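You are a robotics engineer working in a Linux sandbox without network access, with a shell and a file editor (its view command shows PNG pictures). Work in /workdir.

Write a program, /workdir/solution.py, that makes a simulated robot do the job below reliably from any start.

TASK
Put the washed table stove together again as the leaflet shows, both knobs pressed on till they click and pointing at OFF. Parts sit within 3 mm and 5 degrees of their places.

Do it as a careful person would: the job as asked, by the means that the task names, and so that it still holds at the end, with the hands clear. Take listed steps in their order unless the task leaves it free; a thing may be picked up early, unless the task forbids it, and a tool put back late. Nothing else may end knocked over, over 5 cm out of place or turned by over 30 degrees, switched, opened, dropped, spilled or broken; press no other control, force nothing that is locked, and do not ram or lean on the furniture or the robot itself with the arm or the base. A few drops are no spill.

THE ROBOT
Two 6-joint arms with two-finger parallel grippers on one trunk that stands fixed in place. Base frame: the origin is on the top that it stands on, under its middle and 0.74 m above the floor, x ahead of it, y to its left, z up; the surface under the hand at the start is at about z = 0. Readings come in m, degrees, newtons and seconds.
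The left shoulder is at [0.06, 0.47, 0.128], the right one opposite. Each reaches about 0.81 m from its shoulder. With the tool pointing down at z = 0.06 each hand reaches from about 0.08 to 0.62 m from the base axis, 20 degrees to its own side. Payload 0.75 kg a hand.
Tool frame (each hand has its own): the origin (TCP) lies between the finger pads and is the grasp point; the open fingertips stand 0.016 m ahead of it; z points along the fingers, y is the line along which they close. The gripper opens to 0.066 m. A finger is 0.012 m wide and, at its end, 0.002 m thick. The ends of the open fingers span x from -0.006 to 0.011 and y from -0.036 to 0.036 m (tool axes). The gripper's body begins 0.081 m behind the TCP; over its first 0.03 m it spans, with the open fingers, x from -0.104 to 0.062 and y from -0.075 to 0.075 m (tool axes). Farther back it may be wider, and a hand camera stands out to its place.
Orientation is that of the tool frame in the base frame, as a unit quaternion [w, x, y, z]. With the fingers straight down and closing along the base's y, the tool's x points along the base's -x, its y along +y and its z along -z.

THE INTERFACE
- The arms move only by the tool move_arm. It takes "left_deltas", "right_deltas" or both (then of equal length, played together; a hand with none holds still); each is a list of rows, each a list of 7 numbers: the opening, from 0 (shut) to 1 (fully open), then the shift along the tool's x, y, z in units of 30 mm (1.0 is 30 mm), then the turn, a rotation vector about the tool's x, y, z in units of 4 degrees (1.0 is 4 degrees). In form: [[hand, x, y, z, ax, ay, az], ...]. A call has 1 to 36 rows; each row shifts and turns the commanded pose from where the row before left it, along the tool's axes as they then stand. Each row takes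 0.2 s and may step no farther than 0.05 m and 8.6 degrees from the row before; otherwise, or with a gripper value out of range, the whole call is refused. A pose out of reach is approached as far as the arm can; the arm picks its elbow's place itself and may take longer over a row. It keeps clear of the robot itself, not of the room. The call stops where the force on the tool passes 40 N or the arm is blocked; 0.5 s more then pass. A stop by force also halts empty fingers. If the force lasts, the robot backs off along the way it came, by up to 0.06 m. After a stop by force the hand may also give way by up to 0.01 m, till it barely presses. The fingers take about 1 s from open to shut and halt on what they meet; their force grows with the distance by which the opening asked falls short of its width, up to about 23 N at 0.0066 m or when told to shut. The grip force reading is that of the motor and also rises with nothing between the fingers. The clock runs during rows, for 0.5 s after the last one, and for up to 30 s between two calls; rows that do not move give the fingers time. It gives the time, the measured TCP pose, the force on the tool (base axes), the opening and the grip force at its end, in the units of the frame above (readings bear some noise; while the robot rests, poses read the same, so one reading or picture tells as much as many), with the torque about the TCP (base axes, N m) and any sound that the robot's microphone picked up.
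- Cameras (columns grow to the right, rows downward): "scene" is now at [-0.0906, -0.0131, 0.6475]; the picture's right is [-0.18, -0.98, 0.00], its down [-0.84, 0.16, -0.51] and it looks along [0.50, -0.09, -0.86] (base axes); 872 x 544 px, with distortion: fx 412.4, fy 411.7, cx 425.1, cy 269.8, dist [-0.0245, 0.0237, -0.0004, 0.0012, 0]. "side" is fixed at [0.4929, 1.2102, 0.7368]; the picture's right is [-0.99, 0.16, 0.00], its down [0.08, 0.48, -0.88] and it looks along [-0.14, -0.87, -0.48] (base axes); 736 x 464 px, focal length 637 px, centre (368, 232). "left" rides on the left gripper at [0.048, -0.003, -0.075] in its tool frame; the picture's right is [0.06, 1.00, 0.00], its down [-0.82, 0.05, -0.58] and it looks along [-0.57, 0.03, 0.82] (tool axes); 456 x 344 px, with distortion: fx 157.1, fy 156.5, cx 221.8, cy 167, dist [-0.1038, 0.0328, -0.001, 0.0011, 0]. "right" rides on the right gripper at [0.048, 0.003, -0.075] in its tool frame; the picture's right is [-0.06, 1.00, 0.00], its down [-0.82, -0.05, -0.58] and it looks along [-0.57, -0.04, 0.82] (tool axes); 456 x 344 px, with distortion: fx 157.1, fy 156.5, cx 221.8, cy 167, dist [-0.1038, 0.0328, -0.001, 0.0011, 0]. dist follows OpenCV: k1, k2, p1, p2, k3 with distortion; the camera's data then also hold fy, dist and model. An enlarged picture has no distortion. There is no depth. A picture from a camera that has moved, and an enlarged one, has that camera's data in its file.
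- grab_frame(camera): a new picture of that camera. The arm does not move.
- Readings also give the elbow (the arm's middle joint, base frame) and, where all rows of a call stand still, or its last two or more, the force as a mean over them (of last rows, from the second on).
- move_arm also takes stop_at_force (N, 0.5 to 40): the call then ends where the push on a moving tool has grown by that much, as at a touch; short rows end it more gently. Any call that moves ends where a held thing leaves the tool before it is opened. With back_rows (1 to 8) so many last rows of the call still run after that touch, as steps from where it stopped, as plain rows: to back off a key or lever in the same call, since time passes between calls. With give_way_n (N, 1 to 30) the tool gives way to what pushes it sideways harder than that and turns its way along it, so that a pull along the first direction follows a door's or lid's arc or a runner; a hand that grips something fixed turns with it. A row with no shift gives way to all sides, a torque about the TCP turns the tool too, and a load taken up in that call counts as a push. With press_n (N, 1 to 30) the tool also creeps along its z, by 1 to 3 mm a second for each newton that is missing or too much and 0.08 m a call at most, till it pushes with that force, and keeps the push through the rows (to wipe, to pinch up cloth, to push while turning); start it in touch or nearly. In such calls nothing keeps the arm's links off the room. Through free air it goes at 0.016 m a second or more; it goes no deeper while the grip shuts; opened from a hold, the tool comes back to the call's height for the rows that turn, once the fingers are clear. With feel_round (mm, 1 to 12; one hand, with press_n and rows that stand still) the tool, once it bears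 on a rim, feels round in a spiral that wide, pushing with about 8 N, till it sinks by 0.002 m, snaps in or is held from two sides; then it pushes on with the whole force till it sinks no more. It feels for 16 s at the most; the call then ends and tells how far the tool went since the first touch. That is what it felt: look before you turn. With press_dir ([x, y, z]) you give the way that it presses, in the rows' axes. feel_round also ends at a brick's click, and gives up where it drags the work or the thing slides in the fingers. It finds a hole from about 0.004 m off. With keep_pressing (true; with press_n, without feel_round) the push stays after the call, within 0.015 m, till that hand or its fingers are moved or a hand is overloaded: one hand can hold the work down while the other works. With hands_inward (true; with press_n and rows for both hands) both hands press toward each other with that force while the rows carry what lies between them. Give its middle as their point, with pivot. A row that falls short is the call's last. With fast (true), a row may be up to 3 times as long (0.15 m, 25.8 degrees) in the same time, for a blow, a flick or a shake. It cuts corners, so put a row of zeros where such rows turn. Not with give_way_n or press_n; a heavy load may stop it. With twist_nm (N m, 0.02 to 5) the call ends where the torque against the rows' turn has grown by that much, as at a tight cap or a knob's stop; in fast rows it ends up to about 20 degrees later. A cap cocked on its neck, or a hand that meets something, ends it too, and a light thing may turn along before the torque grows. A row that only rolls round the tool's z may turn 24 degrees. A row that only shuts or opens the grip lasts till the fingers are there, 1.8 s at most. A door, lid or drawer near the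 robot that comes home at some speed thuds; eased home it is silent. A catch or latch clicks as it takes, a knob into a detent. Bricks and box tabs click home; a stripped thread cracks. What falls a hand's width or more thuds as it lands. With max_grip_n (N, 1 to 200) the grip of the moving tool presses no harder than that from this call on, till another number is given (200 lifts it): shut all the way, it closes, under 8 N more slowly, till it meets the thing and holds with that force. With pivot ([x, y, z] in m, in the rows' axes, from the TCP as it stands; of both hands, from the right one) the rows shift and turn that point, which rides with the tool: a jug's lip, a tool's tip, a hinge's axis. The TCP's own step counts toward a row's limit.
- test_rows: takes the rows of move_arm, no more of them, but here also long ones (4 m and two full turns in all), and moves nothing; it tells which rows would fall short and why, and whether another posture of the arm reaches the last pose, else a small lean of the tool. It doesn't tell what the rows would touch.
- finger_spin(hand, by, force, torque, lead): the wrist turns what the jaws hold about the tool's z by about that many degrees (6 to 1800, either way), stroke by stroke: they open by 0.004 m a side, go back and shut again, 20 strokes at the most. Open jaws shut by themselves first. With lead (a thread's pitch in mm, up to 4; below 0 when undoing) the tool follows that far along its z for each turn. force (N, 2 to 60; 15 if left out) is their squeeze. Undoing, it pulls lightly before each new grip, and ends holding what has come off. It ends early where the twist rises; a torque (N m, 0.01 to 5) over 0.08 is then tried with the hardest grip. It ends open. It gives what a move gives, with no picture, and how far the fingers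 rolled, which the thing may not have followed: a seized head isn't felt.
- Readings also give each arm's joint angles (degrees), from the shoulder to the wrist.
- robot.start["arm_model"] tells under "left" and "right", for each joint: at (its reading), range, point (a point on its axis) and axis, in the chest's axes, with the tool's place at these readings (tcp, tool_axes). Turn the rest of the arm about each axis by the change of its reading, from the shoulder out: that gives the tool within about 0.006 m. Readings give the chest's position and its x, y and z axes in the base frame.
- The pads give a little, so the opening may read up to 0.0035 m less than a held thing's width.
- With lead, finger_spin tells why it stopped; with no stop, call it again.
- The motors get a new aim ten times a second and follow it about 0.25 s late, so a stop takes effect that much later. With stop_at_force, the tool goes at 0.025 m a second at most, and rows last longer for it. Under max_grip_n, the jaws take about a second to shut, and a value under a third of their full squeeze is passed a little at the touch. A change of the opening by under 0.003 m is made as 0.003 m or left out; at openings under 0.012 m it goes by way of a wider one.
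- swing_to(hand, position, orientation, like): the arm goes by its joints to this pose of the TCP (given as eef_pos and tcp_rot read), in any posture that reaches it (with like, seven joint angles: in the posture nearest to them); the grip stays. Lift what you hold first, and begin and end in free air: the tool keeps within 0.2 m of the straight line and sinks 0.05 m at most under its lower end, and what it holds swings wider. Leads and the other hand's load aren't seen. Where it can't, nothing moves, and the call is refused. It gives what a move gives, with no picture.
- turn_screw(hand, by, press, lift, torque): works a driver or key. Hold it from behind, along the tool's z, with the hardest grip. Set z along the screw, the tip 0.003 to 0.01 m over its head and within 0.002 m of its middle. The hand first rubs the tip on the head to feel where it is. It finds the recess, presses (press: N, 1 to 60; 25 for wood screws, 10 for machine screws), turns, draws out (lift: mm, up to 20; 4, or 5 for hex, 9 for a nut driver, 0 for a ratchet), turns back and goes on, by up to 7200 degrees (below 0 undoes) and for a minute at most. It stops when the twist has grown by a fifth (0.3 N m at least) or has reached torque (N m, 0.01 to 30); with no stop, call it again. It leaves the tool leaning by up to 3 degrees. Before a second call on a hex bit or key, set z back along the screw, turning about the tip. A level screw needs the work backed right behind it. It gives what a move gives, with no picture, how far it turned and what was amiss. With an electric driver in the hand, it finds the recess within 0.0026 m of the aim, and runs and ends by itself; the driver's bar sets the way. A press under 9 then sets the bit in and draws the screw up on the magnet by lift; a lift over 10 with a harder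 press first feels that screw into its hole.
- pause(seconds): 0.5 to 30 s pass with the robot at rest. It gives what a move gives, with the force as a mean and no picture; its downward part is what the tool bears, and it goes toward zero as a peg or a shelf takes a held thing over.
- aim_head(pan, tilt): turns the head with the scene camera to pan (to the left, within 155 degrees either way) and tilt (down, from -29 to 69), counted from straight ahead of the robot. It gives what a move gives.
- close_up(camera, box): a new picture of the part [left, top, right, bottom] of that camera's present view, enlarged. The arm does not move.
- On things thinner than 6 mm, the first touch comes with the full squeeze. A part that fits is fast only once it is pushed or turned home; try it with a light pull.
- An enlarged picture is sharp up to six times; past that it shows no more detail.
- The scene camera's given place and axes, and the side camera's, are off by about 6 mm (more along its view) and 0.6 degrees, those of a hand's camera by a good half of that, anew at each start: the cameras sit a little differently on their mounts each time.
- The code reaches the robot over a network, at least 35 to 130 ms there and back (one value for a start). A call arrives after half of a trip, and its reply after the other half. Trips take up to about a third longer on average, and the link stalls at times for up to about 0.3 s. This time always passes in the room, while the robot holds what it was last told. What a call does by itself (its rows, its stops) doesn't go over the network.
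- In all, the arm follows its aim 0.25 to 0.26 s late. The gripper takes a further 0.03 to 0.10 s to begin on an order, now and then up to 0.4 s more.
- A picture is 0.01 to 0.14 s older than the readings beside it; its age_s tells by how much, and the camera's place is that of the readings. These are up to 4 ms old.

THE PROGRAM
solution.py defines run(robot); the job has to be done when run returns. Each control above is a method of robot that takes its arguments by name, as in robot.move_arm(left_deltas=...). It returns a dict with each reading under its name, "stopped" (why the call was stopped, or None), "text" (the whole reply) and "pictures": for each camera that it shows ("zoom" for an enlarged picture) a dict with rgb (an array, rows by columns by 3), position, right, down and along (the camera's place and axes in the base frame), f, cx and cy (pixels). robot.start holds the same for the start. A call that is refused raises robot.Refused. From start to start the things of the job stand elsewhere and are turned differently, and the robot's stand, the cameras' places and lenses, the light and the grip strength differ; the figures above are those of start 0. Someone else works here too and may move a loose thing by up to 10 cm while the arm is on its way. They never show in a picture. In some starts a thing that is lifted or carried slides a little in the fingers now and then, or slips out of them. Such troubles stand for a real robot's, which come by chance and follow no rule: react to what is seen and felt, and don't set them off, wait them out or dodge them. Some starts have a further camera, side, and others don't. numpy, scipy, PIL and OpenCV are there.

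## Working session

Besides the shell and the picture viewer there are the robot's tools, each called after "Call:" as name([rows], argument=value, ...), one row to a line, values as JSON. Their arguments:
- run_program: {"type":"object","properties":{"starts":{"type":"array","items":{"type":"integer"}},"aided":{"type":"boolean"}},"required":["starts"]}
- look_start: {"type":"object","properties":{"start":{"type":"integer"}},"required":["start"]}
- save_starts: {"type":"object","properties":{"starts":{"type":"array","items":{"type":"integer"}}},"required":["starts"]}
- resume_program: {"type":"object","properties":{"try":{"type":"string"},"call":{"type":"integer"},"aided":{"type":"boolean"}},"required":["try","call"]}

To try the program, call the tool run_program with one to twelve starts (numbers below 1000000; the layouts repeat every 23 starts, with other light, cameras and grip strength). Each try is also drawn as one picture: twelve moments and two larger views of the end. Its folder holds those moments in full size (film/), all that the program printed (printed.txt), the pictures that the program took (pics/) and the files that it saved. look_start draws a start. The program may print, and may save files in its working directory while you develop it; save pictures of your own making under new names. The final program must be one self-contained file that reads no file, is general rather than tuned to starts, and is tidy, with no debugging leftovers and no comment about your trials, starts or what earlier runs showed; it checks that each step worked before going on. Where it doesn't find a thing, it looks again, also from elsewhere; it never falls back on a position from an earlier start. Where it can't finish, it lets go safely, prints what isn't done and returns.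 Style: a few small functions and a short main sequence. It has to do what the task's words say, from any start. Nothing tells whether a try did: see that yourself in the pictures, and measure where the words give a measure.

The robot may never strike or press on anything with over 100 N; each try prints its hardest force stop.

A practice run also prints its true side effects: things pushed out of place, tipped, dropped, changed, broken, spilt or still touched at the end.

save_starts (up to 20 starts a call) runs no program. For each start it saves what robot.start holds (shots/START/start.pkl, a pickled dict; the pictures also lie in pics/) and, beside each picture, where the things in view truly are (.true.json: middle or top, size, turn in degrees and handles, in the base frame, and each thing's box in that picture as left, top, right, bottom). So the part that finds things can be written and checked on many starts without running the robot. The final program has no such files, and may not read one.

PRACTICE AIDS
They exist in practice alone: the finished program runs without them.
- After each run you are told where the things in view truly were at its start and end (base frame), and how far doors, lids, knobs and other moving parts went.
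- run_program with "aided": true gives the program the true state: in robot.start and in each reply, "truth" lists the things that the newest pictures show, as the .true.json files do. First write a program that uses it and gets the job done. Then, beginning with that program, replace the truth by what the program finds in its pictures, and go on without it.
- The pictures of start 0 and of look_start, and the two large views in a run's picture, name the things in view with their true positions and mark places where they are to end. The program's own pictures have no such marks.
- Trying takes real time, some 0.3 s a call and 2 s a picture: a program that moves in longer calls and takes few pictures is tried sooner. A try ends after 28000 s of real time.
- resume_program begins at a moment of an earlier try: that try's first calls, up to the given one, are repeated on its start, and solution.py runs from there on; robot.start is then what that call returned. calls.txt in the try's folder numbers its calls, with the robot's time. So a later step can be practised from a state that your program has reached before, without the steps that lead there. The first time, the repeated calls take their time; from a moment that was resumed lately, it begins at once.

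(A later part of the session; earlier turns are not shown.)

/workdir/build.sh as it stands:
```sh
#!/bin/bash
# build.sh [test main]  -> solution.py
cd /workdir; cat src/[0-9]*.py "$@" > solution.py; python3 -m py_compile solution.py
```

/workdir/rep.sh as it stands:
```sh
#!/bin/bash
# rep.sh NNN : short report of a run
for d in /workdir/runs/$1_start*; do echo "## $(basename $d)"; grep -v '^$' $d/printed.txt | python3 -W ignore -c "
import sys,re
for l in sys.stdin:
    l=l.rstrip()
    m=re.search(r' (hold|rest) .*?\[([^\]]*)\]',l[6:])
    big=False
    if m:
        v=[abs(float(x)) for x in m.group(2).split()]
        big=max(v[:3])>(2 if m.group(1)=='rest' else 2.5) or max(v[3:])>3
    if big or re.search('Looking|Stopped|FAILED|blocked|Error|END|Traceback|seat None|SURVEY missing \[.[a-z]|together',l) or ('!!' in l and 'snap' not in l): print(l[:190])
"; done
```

Call:
run_program(starts=[138,139,140,141,142,143,144,145,146,147,148,183], aided=true)

```text
start 138: the program ran to its end; ended at 1239 s after 732 calls; force stops 0; side effects: none; picture: runs/030_start138/film.png
truly, at the start (base frame, m): table stove middle [0.265, -0.057, 0.04], turned -178.0 degrees; drip dish middle [0.188, 0.198, 0.007], turned 62.0 degrees; large burner crown middle [0.131, 0.33, 0.011], turned 66.0 degrees; large flame cap middle [0.36, 0.395, 0.005], turned 48.0 degrees; pan stand middle [0.384, 0.191, 0.025], turned 179.0 degrees; knob bezel middle [0.61, 0.339, 0.004], turned 116.0 degrees; drip dish middle [0.163, -0.324, 0.007], turned 29.0 degrees; small burner crown middle [0.168, -0.562, 0.011], turned -59.0 degrees; small flame cap middle [0.557, -0.406, 0.005], turned 155.0 degrees; pan stand middle [0.405, -0.405, 0.025], turned -116.0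 degrees; knob bezel middle [0.422, -0.555, 0.004], turned 28.0 degrees; stove knob middle [0.563, 0.209, 0.014], turned 26.0 degrees; stove knob middle [0.493, -0.623, 0.014], turned 168.0 degrees; thumb nut middle [0.299, 0.465, 0.009], turned -90.0 degrees; thumb nut middle [0.239, 0.465, 0.009], turned -90.0 degrees; lamp lens middle [0.469, 0.505, 0.038], turned -90.0 degrees
truly, at the end (base frame, m): table stove middle [0.265, -0.057, 0.04], turned -178.0 degrees; drip dish middle [0.359, -0.083, 0.067], turned 178.0 degrees; large burner crown middle [0.359, -0.084, 0.081], turned -82.0 degrees; large flame cap middle [0.358, -0.083, 0.092], turned -162.0 degrees; pan stand middle [0.175, -0.089, 0.085], turned 92.0 degrees; knob bezel middle [0.356, 0.045, 0.064], turned 75.0 degrees; drip dish middle [0.174, -0.089, 0.067], turned 109.0 degrees; small burner crown middle [0.174, -0.088, 0.081], turned 32.0 degrees; small flame cap middle [0.174, -0.087, 0.092], turned -138.0 degrees; pan stand middle [0.36, -0.082, 0.085], turned 2.0 degrees; knob bezel middle [0.169, 0.039, 0.064], turned 122.0 degrees; stove knob middle [0.169, 0.039, 0.083], turned -178.0 degrees; stove knob middle [0.355, 0.045, 0.083], turned -178.0 degrees; thumb nut middle [0.299, 0.465, 0.009], turned -90.0 degrees; thumb nut middle [0.239, 0.465, 0.009], turned -90.0 degrees; lamp lens middle [0.469, 0.505, 0.038], turned -90.0 degrees

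start 139: the program ran to its end; ended at 794 s after 488 calls; force stops 0; side effects: none; picture: runs/030_start139/film.png
truly, at the start (base frame, m): table stove middle [0.358, 0.01, 0.04], turned -90.0 degrees; drip dish middle [0.247, 0.325, 0.007], turned -2.0 degrees; large burner crown middle [0.275, 0.473, 0.011], turned -52.0 degrees; large flame cap middle [0.579, 0.278, 0.005], turned 117.0 degrees; pan stand middle [0.434, 0.3, 0.025], turned -90.0 degrees; knob bezel middle [0.403, 0.419, 0.004], turned 49.0 degrees; drip dish middle [0.111, -0.214, 0.007], turned -21.0 degrees; small burner crown middle [0.558, -0.368, 0.011], turned 11.0 degrees; small flame cap middle [0.427, -0.465, 0.005], turned 18.0 degrees; pan stand middle [0.427, -0.272, 0.025], turned -87.0 degrees; knob bezel middle [0.279, -0.355, 0.004], turned 93.0 degrees; stove knob middle [0.685, 0.302, 0.014], turned -6.0 degrees; stove knob middle [0.624, -0.336, 0.014], turned 147.0 degrees; leaflet middle [0.621, -0.02, 0.133], turned -89.0 degrees
truly, at the end (base frame, m): table stove middle [0.358, 0.01, 0.04], turned -90.0 degrees; drip dish middle [0.387, 0.103, 0.067], turned 92.0 degrees; large burner crown middle [0.387, 0.103, 0.081], turned -22.0 degrees; large flame cap middle [0.388, 0.103, 0.092], turned -3.0 degrees; pan stand middle [0.387, 0.103, 0.085], turned 180.0 degrees; knob bezel middle [0.259, 0.103, 0.064], turned 19.0 degrees; drip dish middle [0.387, -0.084, 0.067], turned 101.0 degrees; small burner crown middle [0.387, -0.083, 0.081], turned 41.0 degrees; small flame cap middle [0.387, -0.083, 0.092], turned 63.0 degrees; pan stand middle [0.387, -0.082, 0.085], turned 0.0 degrees; knob bezel middle [0.26, -0.084, 0.064], turned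 109.0 degrees; stove knob middle [0.259, 0.103, 0.083], turned -89.0 degrees; stove knob middle [0.259, -0.083, 0.083], turned -89.0 degrees; thumb nut middle [0.299, 0.565, 0.009], turned -90.0 degrees; thumb nut middle [0.239, 0.565, 0.009], turned -90.0 degrees; lamp lens middle [0.469, 0.605, 0.038], turned -90.0 degrees

start 140: the program ran to its end; ended at 1026 s after 624 calls; force stops 0; side effects: none; picture: runs/030_start140/film.png
truly, at the start (base frame, m): table stove middle [0.308, -0.048, 0.04], turned -91.0 degrees; drip dish middle [-0.005, 0.147, 0.007], turned -40.0 degrees; large burner crown middle [0.204, 0.411, 0.011], turned 138.0 degrees; large flame cap middle [0.396, 0.41, 0.005], turned -176.0 degrees; pan stand middle [0.381, 0.261, 0.025], turned -95.0 degrees; knob bezel middle [0.183, 0.266, 0.004], turned -114.0 degrees; drip dish middle [0.173, -0.328, 0.007], turned 94.0 degrees; small burner crown middle [0.481, -0.427, 0.011], turned -7.0 degrees; small flame cap middle [0.329, -0.527, 0.005], turned -68.0 degrees; pan stand middle [0.367, -0.335, 0.025], turned -176.0 degrees; knob bezel middle [0.548, -0.273, 0.004], turned 173.0 degrees; stove knob middle [0.534, 0.307, 0.014], turned 78.0 degrees; stove knob middle [0.552, -0.444, 0.014], turned -11.0 degrees; leaflet middle [0.59, -0.003, 0.133], turned -93.0 degrees
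truly, at the end (base frame, m): table stove middle [0.308, -0.048, 0.04], turned -91.0 degrees; drip dish middle [0.339, 0.044, 0.067], turned 70.0 degrees; large burner crown middle [0.338, 0.044, 0.081], turned 17.0 degrees; large flame cap middle [0.338, 0.045, 0.092], turned 137.0 degrees; pan stand middle [0.337, 0.044, 0.085], turned 179.0 degrees; knob bezel middle [0.21, 0.046, 0.064], turned -145.0 degrees; drip dish middle [0.335, -0.14, 0.067], turned 90.0 degrees; small burner crown middle [0.335, -0.14, 0.081], turned 38.0 degrees; small flame cap middle [0.335, -0.14, 0.092], turned -37.0 degrees; pan stand middle [0.335, -0.14, 0.085], turned -91.0 degrees; knob bezel middle [0.207, -0.138, 0.064], turned -67.0 degrees; stove knob middle [0.21, 0.047, 0.083], turned -90.0 degrees; stove knob middle [0.207, -0.139, 0.083], turned -91.0 degrees; lamp lens middle [0.419, 0.555, 0.038], turned -90.0 degrees; thumb nut middle [0.249, 0.515, 0.009], turned -90.0 degrees; thumb nut middle [0.189, 0.515, 0.009], turned -90.0 degrees

start 141: the program ran to its end; ended at 881 s after 525 calls; force stops 0; side effects: none; picture: runs/030_start141/film.png
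truly, at the start (base frame, m): table stove middle [0.315, 0.011, 0.04], turned -87.0 degrees; drip dish middle [0.249, 0.32, 0.007], turned -100.0 degrees; large burner crown middle [0.487, 0.516, 0.011], turned -110.0 degrees; large flame cap middle [0.201, 0.449, 0.005], turned -124.0 degrees; pan stand middle [0.441, 0.299, 0.025], turned -87.0 degrees; knob bezel middle [0.313, 0.444, 0.004], turned -68.0 degrees; drip dish middle [0.161, -0.284, 0.007], turned -163.0 degrees; small burner crown middle [0.291, -0.386, 0.011], turned 13.0 degrees; small flame cap middle [0.37, -0.515, 0.005], turned -23.0 degrees; pan stand middle [0.439, -0.296, 0.025], turned -74.0 degrees; knob bezel middle [0.273, -0.487, 0.004], turned -39.0 degrees; stove knob middle [0.59, 0.349, 0.014], turned 80.0 degrees; stove knob middle [0.462, -0.47, 0.014], turned -164.0 degrees; leaflet middle [0.657, 0.006, 0.133], turned -92.0 degrees
truly, at the end (base frame, m): table stove middle [0.315, 0.011, 0.04], turned -87.0 degrees; drip dish middle [0.349, -0.081, 0.067], turned -23.0 degrees; large burner crown middle [0.338, 0.105, 0.081], turned -106.0 degrees; large flame cap middle [0.337, 0.105, 0.092], turned 135.0 degrees; pan stand middle [0.339, 0.104, 0.085], turned -177.0 degrees; knob bezel middle [0.211, 0.098, 0.064], turned -155.0 degrees; drip dish middle [0.34, 0.105, 0.067], turned -38.0 degrees; small burner crown middle [0.35, -0.08, 0.081], turned 1.0 degrees; small flame cap middle [0.35, -0.08, 0.092], turned -95.0 degrees; pan stand middle [0.349, -0.08, 0.085], turned 3.0 degrees; knob bezel middle [0.222, -0.087, 0.064], turned -24.0 degrees; stove knob middle [0.211, 0.098, 0.083], turned -87.0 degrees; stove knob middle [0.221, -0.088, 0.083], turned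 -87.0 degrees; thumb nut middle [0.299, 0.565, 0.009], turned -90.0 degrees; thumb nut middle [0.239, 0.565, 0.009], turned -90.0 degrees; lamp lens middle [0.469, 0.605, 0.038], turned -90.0 degrees

start 142: the program ran to its end; ended at 959 s after 588 calls; force stops 0; side effects: none; picture: runs/030_start142/film.png
truly, at the start (base frame, m): table stove middle [0.313, -0.04, 0.04], turned -90.0 degrees; drip dish middle [0.085, 0.136, 0.007], turned 177.0 degrees; large burner crown middle [0.039, 0.314, 0.011], turned -85.0 degrees; large flame cap middle [0.22, 0.353, 0.005], turned 76.0 degrees; pan stand middle [0.389, 0.257, 0.025], turned 179.0 degrees; knob bezel middle [0.342, 0.441, 0.004], turned -115.0 degrees; drip dish middle [0.07, -0.28, 0.007], turned -59.0 degrees; small burner crown middle [0.271, -0.464, 0.011], turned -24.0 degrees; small flame cap middle [0.563, -0.364, 0.005], turned 106.0 degrees; pan stand middle [0.312, -0.319, 0.025], turned -90.0 degrees; knob bezel middle [0.422, -0.534, 0.004], turned 112.0 degrees; stove knob middle [0.528, 0.314, 0.014], turned -114.0 degrees; stove knob middle [0.464, -0.34, 0.014], turned 63.0 degrees; leaflet middle [0.574, -0.057, 0.133], turned -91.0 degrees
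truly, at the end (base frame, m): table stove middle [0.313, -0.04, 0.04], turned -90.0 degrees; drip dish middle [0.343, 0.053, 0.067], turned -126.0 degrees; large burner crown middle [0.343, 0.053, 0.081], turned 35.0 degrees; large flame cap middle [0.342, 0.053, 0.092], turned 106.0 degrees; pan stand middle [0.341, 0.053, 0.085], turned 90.0 degrees; knob bezel middle [0.214, 0.053, 0.064], turned 168.0 degrees; drip dish middle [0.341, -0.134, 0.067], turned 18.0 degrees; small burner crown middle [0.342, -0.133, 0.081], turned 20.0 degrees; small flame cap middle [0.341, -0.132, 0.092], turned 123.0 degrees; pan stand middle [0.341, -0.132, 0.085], turned 0.0 degrees; knob bezel middle [0.213, -0.133, 0.064], turned 155.0 degrees; stove knob middle [0.214, 0.054, 0.083], turned -90.0 degrees; stove knob middle [0.213, -0.132, 0.083], turned -91.0 degrees; lamp lens middle [0.419, 0.555, 0.038], turned -90.0 degrees; thumb nut middle [0.249, 0.515, 0.009], turned -90.0 degrees; thumb nut middle [0.189, 0.515, 0.009], turned -90.0 degrees

start 143: the program ran to its end; ended at 1012 s after 584 calls; force stops 0; side effects: none; picture: runs/030_start143/film.png
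truly, at the start (base frame, m): table stove middle [0.277, -0.058, 0.04], turned -175.0 degrees; drip dish middle [0.168, 0.199, 0.007], turned 161.0 degrees; large burner crown middle [0.452, 0.153, 0.011], turned -81.0 degrees; large flame cap middle [0.324, 0.361, 0.005], turned -83.0 degrees; pan stand middle [0.597, 0.258, 0.025], turned -5.0 degrees; knob bezel middle [0.418, 0.335, 0.004], turned 70.0 degrees; drip dish middle [0.452, -0.569, 0.007], turned 89.0 degrees; small burner crown middle [0.193, -0.425, 0.011], turned 164.0 degrees; small flame cap middle [0.498, -0.289, 0.005], turned -154.0 degrees; pan stand middle [0.333, -0.338, 0.025], turned -71.0 degrees; knob bezel middle [0.681, -0.512, 0.004], turned -96.0 degrees; stove knob middle [0.333, 0.272, 0.014], turned -171.0 degrees; stove knob middle [0.491, -0.417, 0.014], turned 177.0 degrees; lamp lens middle [0.469, 0.505, 0.038], turned -90.0 degrees; thumb nut middle [0.299, 0.465, 0.009], turned -90.0 degrees; thumb nut middle [0.239, 0.465, 0.009], turned -90.0 degrees
truly, at the end (base frame, m): table stove middle [0.277, -0.058, 0.04], turned -175.0 degrees; drip dish middle [0.371, -0.079, 0.067], turned -94.0 degrees; large burner crown middle [0.372, -0.08, 0.081], turned -92.0 degrees; large flame cap middle [0.372, -0.079, 0.092], turned 100.0 degrees; pan stand middle [0.187, -0.094, 0.085], turned -85.0 degrees; knob bezel middle [0.176, 0.033, 0.064], turned 13.0 degrees; drip dish middle [0.186, -0.095, 0.067], turned 167.0 degrees; small burner crown middle [0.187, -0.093, 0.081], turned -102.0 degrees; small flame cap middle [0.186, -0.092, 0.092], turned -135.0 degrees; pan stand middle [0.372, -0.078, 0.085], turned 5.0 degrees; knob bezel middle [0.361, 0.048, 0.064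], turned -32.0 degrees; stove knob middle [0.361, 0.048, 0.083], turned -175.0 degrees; stove knob middle [0.176, 0.034, 0.083], turned -175.0 degrees; thumb nut middle [0.299, 0.465, 0.009], turned -90.0 degrees; thumb nut middle [0.239, 0.465, 0.009], turned -90.0 degrees; lamp lens middle [0.469, 0.505, 0.038], turned -90.0 degrees

start 144: the program ran to its end; ended at 1098 s after 660 calls; force stops 0; side effects: none; picture: runs/030_start144/film.png
truly, at the start (base frame, m): table stove middle [0.217, -0.207, 0.04], turned -179.0 degrees; drip dish middle [0.326, 0.011, 0.007], turned 3.0 degrees; large burner crown middle [0.149, 0.188, 0.011], turned 165.0 degrees; large flame cap middle [0.626, 0.283, 0.005], turned 97.0 degrees; pan stand middle [0.604, 0.136, 0.025], turned -19.0 degrees; knob bezel middle [0.376, 0.161, 0.004], turned 40.0 degrees; drip dish middle [0.231, -0.466, 0.007], turned -161.0 degrees; small burner crown middle [0.284, -0.637, 0.011], turned 168.0 degrees; small flame cap middle [0.61, -0.573, 0.005], turned -72.0 degrees; pan stand middle [0.408, -0.501, 0.025], turned -72.0 degrees; knob bezel middle [0.439, -0.705, 0.004], turned 56.0 degrees; stove knob middle [0.29, 0.21, 0.014], turned -98.0 degrees; stove knob middle [0.51, -0.372, 0.014], turned 81.0 degrees; lamp lens middle [0.469, 0.405, 0.038], turned -90.0 degrees; carbon cartridge middle [0.484, 0.545, 0.02], turned -90.0 degrees; fan guard middle [0.304, 0.51, 0.011], turned -90.0 degrees
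truly, at the end (base frame, m): table stove middle [0.217, -0.207, 0.04], turned -179.0 degrees; drip dish middle [0.125, -0.238, 0.067], turned -55.0 degrees; large burner crown middle [0.312, -0.234, 0.081], turned 121.0 degrees; large flame cap middle [0.312, -0.235, 0.092], turned 8.0 degrees; pan stand middle [0.312, -0.234, 0.085], turned -89.0 degrees; knob bezel middle [0.123, -0.11, 0.064], turned 11.0 degrees; drip dish middle [0.311, -0.234, 0.067], turned -101.0 degrees; small burner crown middle [0.125, -0.237, 0.081], turned -86.0 degrees; small flame cap middle [0.125, -0.237, 0.092], turned 4.0 degrees; pan stand middle [0.126, -0.237, 0.085], turned 1.0 degrees; knob bezel middle [0.307, -0.106, 0.064], turned 40.0 degrees; stove knob middle [0.122, -0.11, 0.083], turned -179.0 degrees; stove knob middle [0.308, -0.106, 0.083], turned -179.0 degrees; thumb nut middle [0.299, 0.365, 0.009], turned -90.0 degrees; lamp lens middle [0.469, 0.405, 0.038], turned -90.0 degrees; thumb nut middle [0.239, 0.365, 0.009], turned -90.0 degrees

start 145: the program ran to its end; ended at 817 s after 484 calls; force stops 0; side effects: none; picture: runs/030_start145/film.png
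truly, at the start (base frame, m): table stove middle [0.308, -0.09, 0.04], turned -90.0 degrees; drip dish middle [0.202, 0.2, 0.007], turned 177.0 degrees; large burner crown middle [0.052, 0.222, 0.011], turned 53.0 degrees; large flame cap middle [0.211, 0.373, 0.005], turned -30.0 degrees; pan stand middle [0.358, 0.22, 0.025], turned -96.0 degrees; knob bezel middle [0.377, 0.365, 0.004], turned 97.0 degrees; drip dish middle [0.046, -0.303, 0.007], turned -172.0 degrees; small burner crown middle [0.281, -0.334, 0.011], turned -99.0 degrees; small flame cap middle [0.311, -0.544, 0.005], turned 166.0 degrees; pan stand middle [0.398, -0.375, 0.025], turned -90.0 degrees; knob bezel middle [0.534, -0.505, 0.004], turned 99.0 degrees; stove knob middle [0.637, 0.232, 0.014], turned 91.0 degrees; stove knob middle [0.55, -0.604, 0.014], turned 29.0 degrees; lamp lens middle [0.419, 0.505, 0.038], turned -90.0 degrees; thumb nut middle [0.249, 0.465, 0.009], turned -90.0 degrees; thumb nut middle [0.189, 0.465, 0.009], turned -90.0 degrees
truly, at the end (base frame, m): table stove middle [0.308, -0.09, 0.04], turned -90.0 degrees; drip dish middle [0.338, 0.003, 0.067], turned 100.0 degrees; large burner crown middle [0.338, 0.003, 0.081], turned 81.0 degrees; large flame cap middle [0.338, 0.003, 0.092], turned -169.0 degrees; pan stand middle [0.337, 0.004, 0.085], turned -180.0 degrees; knob bezel middle [0.209, 0.004, 0.064], turned 22.0 degrees; drip dish middle [0.337, -0.183, 0.067], turned 146.0 degrees; small burner crown middle [0.338, -0.183, 0.081], turned -9.0 degrees; small flame cap middle [0.337, -0.183, 0.092], turned -134.0 degrees; pan stand middle [0.337, -0.183, 0.085], turned 0.0 degrees; knob bezel middle [0.21, -0.183, 0.064], turned 145.0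 degrees; stove knob middle [0.209, 0.003, 0.083], turned -90.0 degrees; stove knob middle [0.209, -0.183, 0.083], turned -90.0 degrees; lamp lens middle [0.419, 0.505, 0.038], turned -90.0 degrees; thumb nut middle [0.249, 0.465, 0.009], turned -90.0 degrees; thumb nut middle [0.189, 0.465, 0.009], turned -90.0 degrees

start 146: the program ran to its end; ended at 815 s after 484 calls; force stops 0; side effects: none; picture: runs/030_start146/film.png
truly, at the start (base frame, m): table stove middle [0.314, -0.03, 0.04], turned 94.0 degrees; drip dish middle [0.232, 0.243, 0.007], turned -94.0 degrees; large burner crown middle [0.199, 0.363, 0.011], turned 43.0 degrees; large flame cap middle [0.371, 0.333, 0.005], turned 177.0 degrees; pan stand middle [0.516, 0.274, 0.025], turned 96.0 degrees; knob bezel middle [0.378, 0.459, 0.004], turned 105.0 degrees; drip dish middle [0.212, -0.367, 0.007], turned 123.0 degrees; small burner crown middle [0.231, -0.534, 0.011], turned -78.0 degrees; small flame cap middle [0.534, -0.434, 0.005], turned -48.0 degrees; pan stand middle [0.384, -0.33, 0.025], turned -90.0 degrees; knob bezel middle [0.408, -0.469, 0.004], turned 146.0 degrees; stove knob middle [0.501, 0.486, 0.014], turned -123.0 degrees; stove knob middle [0.431, -0.552, 0.014], turned -68.0 degrees; leaflet middle [0.61, -0.076, 0.133], turned -90.0 degrees
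truly, at the end (base frame, m): table stove middle [0.314, -0.03, 0.04], turned 94.0 degrees; drip dish middle [0.279, 0.061, 0.067], turned 3.0 degrees; large burner crown middle [0.292, -0.124, 0.081], turned -134.0 degrees; large flame cap middle [0.291, -0.124, 0.092], turned 151.0 degrees; pan stand middle [0.279, 0.061, 0.085], turned 4.0 degrees; knob bezel middle [0.406, 0.069, 0.064], turned 109.0 degrees; drip dish middle [0.291, -0.126, 0.067], turned -173.0 degrees; small burner crown middle [0.279, 0.061, 0.081], turned -167.0 degrees; small flame cap middle [0.279, 0.062, 0.092], turned 16.0 degrees; pan stand middle [0.291, -0.125, 0.085], turned 4.0 degrees; knob bezel middle [0.418, -0.117, 0.064], turned -166.0 degrees; stove knob middle [0.407, 0.069, 0.083], turned 94.0 degrees; stove knob middle [0.419, -0.117, 0.083], turned 93.0 degrees; lamp lens middle [0.419, 0.555, 0.038], turned -90.0 degrees; thumb nut middle [0.249, 0.515, 0.009], turned -90.0 degrees; thumb nut middle [0.189, 0.515, 0.009], turned -90.0 degrees

start 147: the program ran to its end; ended at 994 s after 618 calls; force stops 0; side effects: none; picture: runs/030_start147/film.png
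truly, at the start (base frame, m): table stove middle [0.308, -0.04, 0.04], turned -90.0 degrees; drip dish middle [0.215, 0.282, 0.007], turned -125.0 degrees; large burner crown middle [0.043, 0.247, 0.011], turned 107.0 degrees; large flame cap middle [0.479, 0.451, 0.005], turned 66.0 degrees; pan stand middle [0.403, 0.257, 0.025], turned 77.0 degrees; knob bezel middle [0.064, 0.336, 0.004], turned -152.0 degrees; drip dish middle [0.04, -0.281, 0.007], turned 33.0 degrees; small burner crown middle [0.255, -0.386, 0.011], turned 131.0 degrees; small flame cap middle [0.558, -0.415, 0.005], turned 93.0 degrees; pan stand middle [0.383, -0.348, 0.025], turned -93.0 degrees; knob bezel middle [0.444, -0.506, 0.004], turned -8.0 degrees; stove knob middle [0.611, 0.253, 0.014], turned -49.0 degrees; stove knob middle [0.35, -0.573, 0.014], turned 3.0 degrees; lamp lens middle [0.419, 0.555, 0.038], turned -90.0 degrees; thumb nut middle [0.249, 0.515, 0.009], turned -90.0 degrees; thumb nut middle [0.189, 0.515, 0.009], turned -90.0 degrees
truly, at the end (base frame, m): table stove middle [0.308, -0.04, 0.04], turned -90.0 degrees; drip dish middle [0.338, -0.134, 0.067], turned -38.0 degrees; large burner crown middle [0.338, 0.052, 0.081], turned 137.0 degrees; large flame cap middle [0.337, 0.052, 0.092], turned 52.0 degrees; pan stand middle [0.338, 0.053, 0.085], turned 0.0 degrees; knob bezel middle [0.209, 0.052, 0.064], turned 178.0 degrees; drip dish middle [0.337, 0.052, 0.067], turned 65.0 degrees; small burner crown middle [0.338, -0.133, 0.081], turned 161.0 degrees; small flame cap middle [0.339, -0.133, 0.092], turned -146.0 degrees; pan stand middle [0.338, -0.133, 0.085], turned 0.0 degrees; knob bezel middle [0.21, -0.133, 0.064], turned 81.0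 degrees; stove knob middle [0.209, 0.053, 0.083], turned -90.0 degrees; stove knob middle [0.209, -0.133, 0.083], turned -90.0 degrees; lamp lens middle [0.419, 0.555, 0.038], turned -90.0 degrees; thumb nut middle [0.249, 0.515, 0.009], turned -90.0 degrees; thumb nut middle [0.189, 0.515, 0.009], turned -90.0 degrees

start 148: the program ran to its end; ended at 934 s after 563 calls; force stops 0; side effects: none; picture: runs/030_start148/film.png
truly, at the start (base frame, m): table stove middle [0.37, -0.094, 0.04], turned -86.0 degrees; drip dish middle [0.153, 0.261, 0.007], turned -130.0 degrees; large burner crown middle [0.08, 0.129, 0.011], turned -66.0 degrees; large flame cap middle [0.399, 0.348, 0.005], turned 5.0 degrees; pan stand middle [0.394, 0.217, 0.025], turned -82.0 degrees; knob bezel middle [0.308, 0.381, 0.004], turned -129.0 degrees; drip dish middle [0.231, -0.384, 0.007], turned -103.0 degrees; small burner crown middle [0.126, -0.105, 0.011], turned 79.0 degrees; small flame cap middle [0.186, -0.493, 0.005], turned 83.0 degrees; pan stand middle [0.444, -0.406, 0.025], turned 175.0 degrees; knob bezel middle [0.421, -0.603, 0.004], turned -89.0 degrees; stove knob middle [0.547, 0.238, 0.014], turned 159.0 degrees; stove knob middle [0.562, -0.572, 0.014], turned -159.0 degrees; lamp lens middle [0.469, 0.505, 0.038], turned -90.0 degrees; thumb nut middle [0.299, 0.465, 0.009], turned -90.0 degrees; thumb nut middle [0.239, 0.465, 0.009], turned -90.0 degrees
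truly, at the end (base frame, m): table stove middle [0.37, -0.094, 0.04], turned -86.0 degrees; drip dish middle [0.392, 0.0, 0.067], turned 143.0 degrees; large burner crown middle [0.392, 0.0, 0.081], turned -32.0 degrees; large flame cap middle [0.392, 0.0, 0.092], turned -36.0 degrees; pan stand middle [0.391, 0.0, 0.085], turned -176.0 degrees; knob bezel middle [0.263, -0.009, 0.064], turned -169.0 degrees; drip dish middle [0.406, -0.185, 0.067], turned -102.0 degrees; small burner crown middle [0.406, -0.184, 0.081], turned 39.0 degrees; small flame cap middle [0.406, -0.185, 0.092], turned -167.0 degrees; pan stand middle [0.406, -0.185, 0.085], turned -176.0 degrees; knob bezel middle [0.278, -0.194, 0.064], turned -85.0 degrees; stove knob middle [0.264, -0.009, 0.083], turned -86.0 degrees; stove knob middle [0.278, -0.194, 0.083], turned -86.0 degrees; thumb nut middle [0.299, 0.465, 0.009], turned -90.0 degrees; thumb nut middle [0.239, 0.465, 0.009], turned -90.0 degrees; lamp lens middle [0.469, 0.505, 0.038], turned -90.0 degrees

start 183: the program ran to its end; ended at 1073 s after 614 calls; force stops 0; side effects: none; picture: runs/030_start183/film.png
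truly, at the start (base frame, m): table stove middle [0.33, 0.01, 0.04], turned 0.0 degrees; drip dish middle [0.306, 0.252, 0.007], turned 61.0 degrees; large burner crown middle [0.082, 0.209, 0.011], turned 96.0 degrees; large flame cap middle [0.326, 0.481, 0.005], turned 119.0 degrees; pan stand middle [0.524, 0.334, 0.025], turned -9.0 degrees; knob bezel middle [0.326, 0.381, 0.004], turned 33.0 degrees; drip dish middle [0.136, -0.327, 0.007], turned -69.0 degrees; small burner crown middle [0.143, -0.18, 0.011], turned -14.0 degrees; small flame cap middle [0.511, -0.46, 0.005], turned -91.0 degrees; pan stand middle [0.38, -0.317, 0.025], turned -54.0 degrees; knob bezel middle [0.536, -0.393, 0.004], turned 86.0 degrees; stove knob middle [0.622, 0.474, 0.014], turned -88.0 degrees; stove knob middle [0.704, -0.376, 0.014], turned 129.0 degrees; leaflet middle [0.652, -0.011, 0.133], turned -85.0 degrees
truly, at the end (base frame, m): table stove middle [0.33, 0.01, 0.04], turned 0.0 degrees; drip dish middle [0.424, 0.038, 0.067], turned 155.0 degrees; large burner crown middle [0.238, 0.04, 0.081], turned 126.0 degrees; large flame cap middle [0.237, 0.039, 0.092], turned 44.0 degrees; pan stand middle [0.423, 0.038, 0.085], turned -90.0 degrees; knob bezel middle [0.237, -0.089, 0.064], turned 3.0 degrees; drip dish middle [0.237, 0.041, 0.067], turned 78.0 degrees; small burner crown middle [0.424, 0.039, 0.081], turned -109.0 degrees; small flame cap middle [0.425, 0.04, 0.092], turned -35.0 degrees; pan stand middle [0.236, 0.04, 0.085], turned 0.0 degrees; knob bezel middle [0.422, -0.089, 0.064], turned 116.0 degrees; stove knob middle [0.422, -0.089, 0.083], turned 0.0 degrees; stove knob middle [0.236, -0.088, 0.083], turned 0.0 degrees; thumb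 nut middle [0.299, 0.565, 0.009], turned -90.0 degrees; thumb nut middle [0.239, 0.565, 0.009], turned -90.0 degrees; lamp lens middle [0.469, 0.605, 0.038], turned -90.0 degrees
```

```bash
cd /workdir; ./rep.sh 030 | grep -vE 'END|together' | cut -c1-170
```

```text
## 030_start138
[177]   hold drip dish 0.31/0.33/0.77*/0.32/0.48/0.35/0.32 [-0.2 -0.5  7.8 -5.6  1.1 -0.4] at [357 -64  96] err [ 1.2 -0.6  1.1] tilt 5.9/6
[180] !! [] stopped in row 6 (left hand): the held thing left the tool; the commanded pose is now the measured one
Looking again: the left arm was held up (stopped in row 6 (left hand): the held thing left the tool; the commanded pose is now the measured one).
[294]   hold drip dish 0.74*/0.72/0.75/0.74/0.75/0.75/0.36 [-3.1  0.4  0.2  0.8  1.2 -0.5] at [364 -95 114] err [-0.1 -1.8 -0.0] tilt 14.8/14
[358]   hold small burner crown 0.87*/0.88/0.88/0.54/0.86/0.87/0.84 [-0.8 -0.0  3.2  0.0  0.1  0.0] at [177 -72 119] err [ 0.4 -0.6  0.7] tilt 0.2/1
[407]   approach small flame cap 0.00/0.00 [ 0.0  0.0  0.0 -0.0  0.0  0.0] at [ 556 -406    1] err [-59.5  35.4   1.2] tilt 0.3/0 FAILED
Looking again: the small flame cap is not where it was.
[556]   hold pan stand 0.44/0.47/0.57*/0.32/0.37/0.47/0.42 [ 0.2  6.6  4.6  2.4  3.0 -0.3] at [177 -71 104] err [ 6.5 -0.3 -2.8] tilt 4.7/5 yaw -0.2
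[560]   hold pan stand 0.50/0.44/0.66*/0.41/0.42/0.66/0.17 [-0.9 -6.8 -3.4 -2.5  1.6  0.4] at [171 -87  74] err [ 1.3  0.6  0.3] tilt 2.9/3 yaw 0.4
[660] ==== stove knob right cost 9.5 grasp 13 seat None from [ 494.0 -623.0   -0.0] cpu 5.8
[694]   hold stove knob 0.90*/0.90/0.91/0.87/0.92/0.90/0.45 [-0.4 -0.1  2.8 -0.4  0.4 -0.0] at [ 122  143   29] err [ 1.8  1.1  0.4] tilt 1.3/1 yaw -0.3
[705]   blocked stove knob [ 0.6 -0.2 10.2]
[709]   blocked stove knob [-0.3 -0.1 10.7]
[713]   blocked stove knob [  1.0   0.2  10.7]
[717]   blocked stove knob [-0.2  0.5 10.0]
## 030_start139
[143]   hold drip dish 0.88*/0.88/0.87/0.57/0.87/0.88/0.25 [-3.7  0.8 -0.2  0.8  0.2 -0.1] at [ 249  320   39] err [ 1.0 -1.1  0.7] tilt 1.2/1
## 030_start140
[133]   approach drip dish 0.08/0.12 [ 0.0 -0.0  0.0  0.0 -0.0 -0.0] at [ 173 -326    1] err [ 64.7 -38.1   1.3] tilt 0.5/0 FAILED
Looking again: the drip dish is not where it was.
[245]   hold drip dish 0.81*/0.81/0.81/0.19/0.82/0.81/0.81 [ 3.5  0.4 -0.5  0.6 -0.3  0.1] at [ 104 -291   38] err [-0.7  1.0  0.9] tilt 1.1/1
[276]   hold drip dish 0.83*/0.82/0.83/0.83/0.83/0.84/0.24 [-4.9  0.9 -0.2  1.1  0.1 -0.1] at [ -5 143  38] err [ 0.3  0.2  1.3] tilt 1.2/1
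[449]   hold pan stand 0.61*/0.61/0.60/0.18/0.59/0.65/0.34 [-0.4 -0.2  4.3 -2.0  0.1 -0.2] at [ 376  265   16] err [-1.3  1.6 -4.4] tilt 2.5/0 yaw -0.2
[452]   hold pan stand 0.41/0.61*/0.61/0.21/0.60/0.60/0.41 [ 0.4 -6.4  0.7 -0.3 -0.6  0.1] at [ 334   49  108] err [-5.5  0.5 -4.0] tilt 0.0/2 yaw -0.3
[464]   rest pan stand 0.51/0.82*/0.66 [ 6.4 -2.3  5.6 -0.4  0.3  0.3] at [ 344   43   66] err [-0.4 -0.1  0.0] tilt 0.5/0 yaw 0.5
[477]   hold pan stand 0.55*/0.46/0.61/0.35/0.58/0.57/0.47 [ 0.2  3.5 -0.3  2.7 -0.4  0.0] at [ 345   45   84] err [ 1.8  0.1  1.4] tilt 3.3/1 yaw -0.5
[488]   blocked pan stand [ 3.5  0.9  2.7]
[578]   blocked stove knob [-1.3 -0.8 11.5]
## 030_start141
[440]   blocked stove knob [  1.0   0.0  11.1]
[444]   blocked stove knob [ 0.4 -1.1 11.2]
[448]   blocked stove knob [ 0.5 -0.5 10.9]
[452]   blocked stove knob [  0.1   0.3  10.5]
[456]   blocked stove knob [  0.8   0.5  11.1]
[460]   blocked stove knob [  0.4   0.7  10.6]
[471]   blocked stove knob [-0.7  0.3 10.6]
[475]   blocked stove knob [ 0.3 -0.2 11.2]
[479]   blocked stove knob [  0.1   0.9  11.2]
## 030_start142
[139]   hold drip dish 0.73*/0.72/0.71/0.26/0.71/0.74/0.29 [-2.6  0.7 -0.5  0.9  0.3 -0.1] at [  74 -282   38] err [ 1.5 -3.6  0.1] tilt 1.7/1
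[288] !! [] stopped in row 6 (right hand): the held thing left the tool; the commanded pose is now the measured one
Looking again: the right arm was held up (stopped in row 6 (right hand): the held thing left the tool; the commanded pose is now the measured one).
[385]   blocked small flame cap [ 1.7  1.3  3.0]
[389]   blocked small flame cap [ 1.1  2.0  2.8]
[441]   hold pan stand 0.48/0.46/0.59*/0.35/0.55/0.60/0.61 [-0.6  6.4 -0.6  5.4  3.4  0.1] at [ 343   54  111] err [ 4.0 -1.2  1.5] tilt 7.1/4 yaw -0.3
[451]   blocked pan stand [ 3.6  0.5  2.9]
## 030_start143
[170]   hold drip dish 0.80*/0.80/0.80/0.19/0.82/0.82/0.81 [ 4.4  1.0  0.2  1.8 -0.3  0.1] at [ 166  204   40] err [-0.2  0.8  0.7] tilt 2.3/2
[253]   approach large flame cap 0.01/0.13 [-0.0  0.0  0.0  0.0 -0.0  0.0] at [ 324  361    1] err [-29.8 -59.6   1.0] tilt 0.3/0 FAILED
Looking again: the large flame cap is not where it was.
[564]   blocked stove knob [  0.8   0.1  10.6]
[568]   blocked stove knob [ 1.3 -0.6 11.1]
## 030_start144
[248] ==== large flame cap left cost 8.0 grasp 1 seat None from [ 625.0  284.0    0.0] cpu 2.1
[301]   approach small flame cap 0.00/0.00 [ 0.0  0.0  0.0  0.0  0.0 -0.0] at [ 310 -233   60] err [-300.4  340.3   60.1] tilt 0.0/0 FAILED
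Looking again: the small flame cap is not where it was.
[376] SURVEY missing ['small flame cap'] corner [ 770.0 -785.0] cpu 44
[477] ==== pan stand left cost 6.4 grasp 4 seat None from [604.0 137.0  -1.0] cpu 1.3
[578]   blocked knob bezel [ 2.3  1.7  8.2]
[582]   blocked knob bezel [ 0.8  1.3  6.2]
## 030_start145
[141]   hold drip dish 0.82*/0.82/0.82/0.24/0.82/0.82/0.25 [-2.6  0.6 -0.3  0.8  0.3 -0.1] at [  49 -298   39] err [-0.4  1.9  0.7] tilt 1.2/1
[264]   hold large flame cap 0.96*/0.95/0.96/0.96/0.95/0.94/0.92 [-0.6 -0.0  2.8 -0.0  0.1 -0.0] at [ 322    0  134] err [-0.0 -0.1  1.1] tilt 0.2/0
[434]   hold stove knob 0.52/0.79*/0.79/0.42/0.45/0.77/0.49 [-0.9  0.1  4.2  0.3 -0.0 -0.3] at [ 225 -183  119] err [ 0.6  1.6  1.4] tilt 0.4/2 yaw 0.3
## 030_start146
[170]   hold drip dish 0.85*/0.86/0.84/0.44/0.84/0.85/0.25 [-3.9  0.6 -0.3  0.3  0.1 -0.0] at [ 229  241   37] err [-1.5  0.7 -0.0] tilt 0.9/1
## 030_start147
[133]   approach drip dish 0.06/0.08 [-0.0  0.0  0.0  0.0 -0.0  0.0] at [  38 -279    1] err [ -8.8 -70.3   0.7] tilt 0.2/0 FAILED
Looking again: the drip dish is not where it was.
[245]   hold drip dish 0.77*/0.78/0.77/0.50/0.76/0.77/0.78 [ 2.8  0.6 -0.4  0.5 -0.1  0.0] at [ 216  283   38] err [ 2.4 -1.9  1.0] tilt 1.0/1
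[460]   blocked pan stand [-0.6 -0.7  3.5]
[464]   blocked pan stand [-1.5 -0.3  3.5]
[468]   blocked pan stand [ 0.3 -1.1  3.7]
[471]   blocked pan stand [-0.6 -0.1  6.1]
[475]   blocked pan stand [-0.7 -1.2  3.4]
[479]   blocked pan stand [ 0.5 -0.2  3.5]
## 030_start148
[174]   hold drip dish 0.76*/0.76/0.76/0.24/0.77/0.76/0.78 [ 3.1  0.7 -0.1  1.2 -0.1  0.0] at [ 229 -384   39] err [-0.2  1.0  1.4] tilt 1.6/1
[313]   approach pan stand 0.08/0.20 [ 0.0 -0.0  0.0 -0.0 -0.0  0.0] at [ 443 -407    0] err [ 50.4 -19.3  -0.5] tilt 0.1/0 yaw 0.8 FAILED
Looking again: the pan stand is not where it was.
## 030_start183
[139]   hold drip dish 0.84*/0.84/0.84/0.38/0.84/0.84/0.25 [-4.4  0.4  0.2  0.4  0.5 -0.2] at [ 306  247   36] err [ 0.5  0.6  1.1] tilt 0.4/1
[170]   hold drip dish 0.28/0.41/0.74*/0.25/0.74/0.27/0.29 [ 1.4 -1.1  0.3 -7.7 -1.9  0.8] at [ 132 -323   29] err [-0.4  1.8  0.3] tilt 7.8/8
[173]   hold drip dish 0.21/0.20/0.81*/0.29/0.79/0.30/0.22 [-0.8  1.5  0.2  8.6  0.8 -0.1] at [ 226   13  119] err [-0.2  1.9 -0.4] tilt 8.5/9
[186]   blocked drip dish [-1.0  1.6  3.1]
[193]   blocked drip dish [ 1.3  2.3  3.7]
[304] !! [] stopped in row 5 (right hand): the held thing left the tool; the commanded pose is now the measured one
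Looking again: the right arm was held up (stopped in row 5 (right hand): the held thing left the tool; the commanded pose is now the measured one).
[544]   blocked stove knob [-0.9 -0.2 12.4]
[559] ==== stove knob left cost 8.5 grasp 2 seat None from [622.0 475.0  -0.0] cpu 5.7
[599]   hold stove knob 0.56/0.67*/0.56/0.55/0.58/0.66/0.57 [-0.7  0.1  2.9  0.6  0.1 -0.3] at [421 -88  87] err [-0.6  0.9  0.3] tilt 0.7/1 yaw 0.1
```

```bash
cd /workdir && ./build.sh && cp solution.py final_v3.py && rm -rf src_old9 && cp -r src src_old9 && diff final_v2.py final_v3.py; awk 'length>120' solution.py | wc -l; grep -nE 'open\(|pickle|truth|debug' solution.py | head
```

```text
976c976
<     A knob whose turn is in doubt is tried all round; its white line tells its way.
---
>     A knob whose turn is in doubt is tried all round; its white line, far brighter than any gloss, tells its way.
984c984
<         if behind > 1.15 * ahead:
---
>         if behind > 2 * ahead:
1010c1010
<     if sight > 150 and match.share < 0.4:
---
>     if sight > 150 and match.share < 0.3:
0
```

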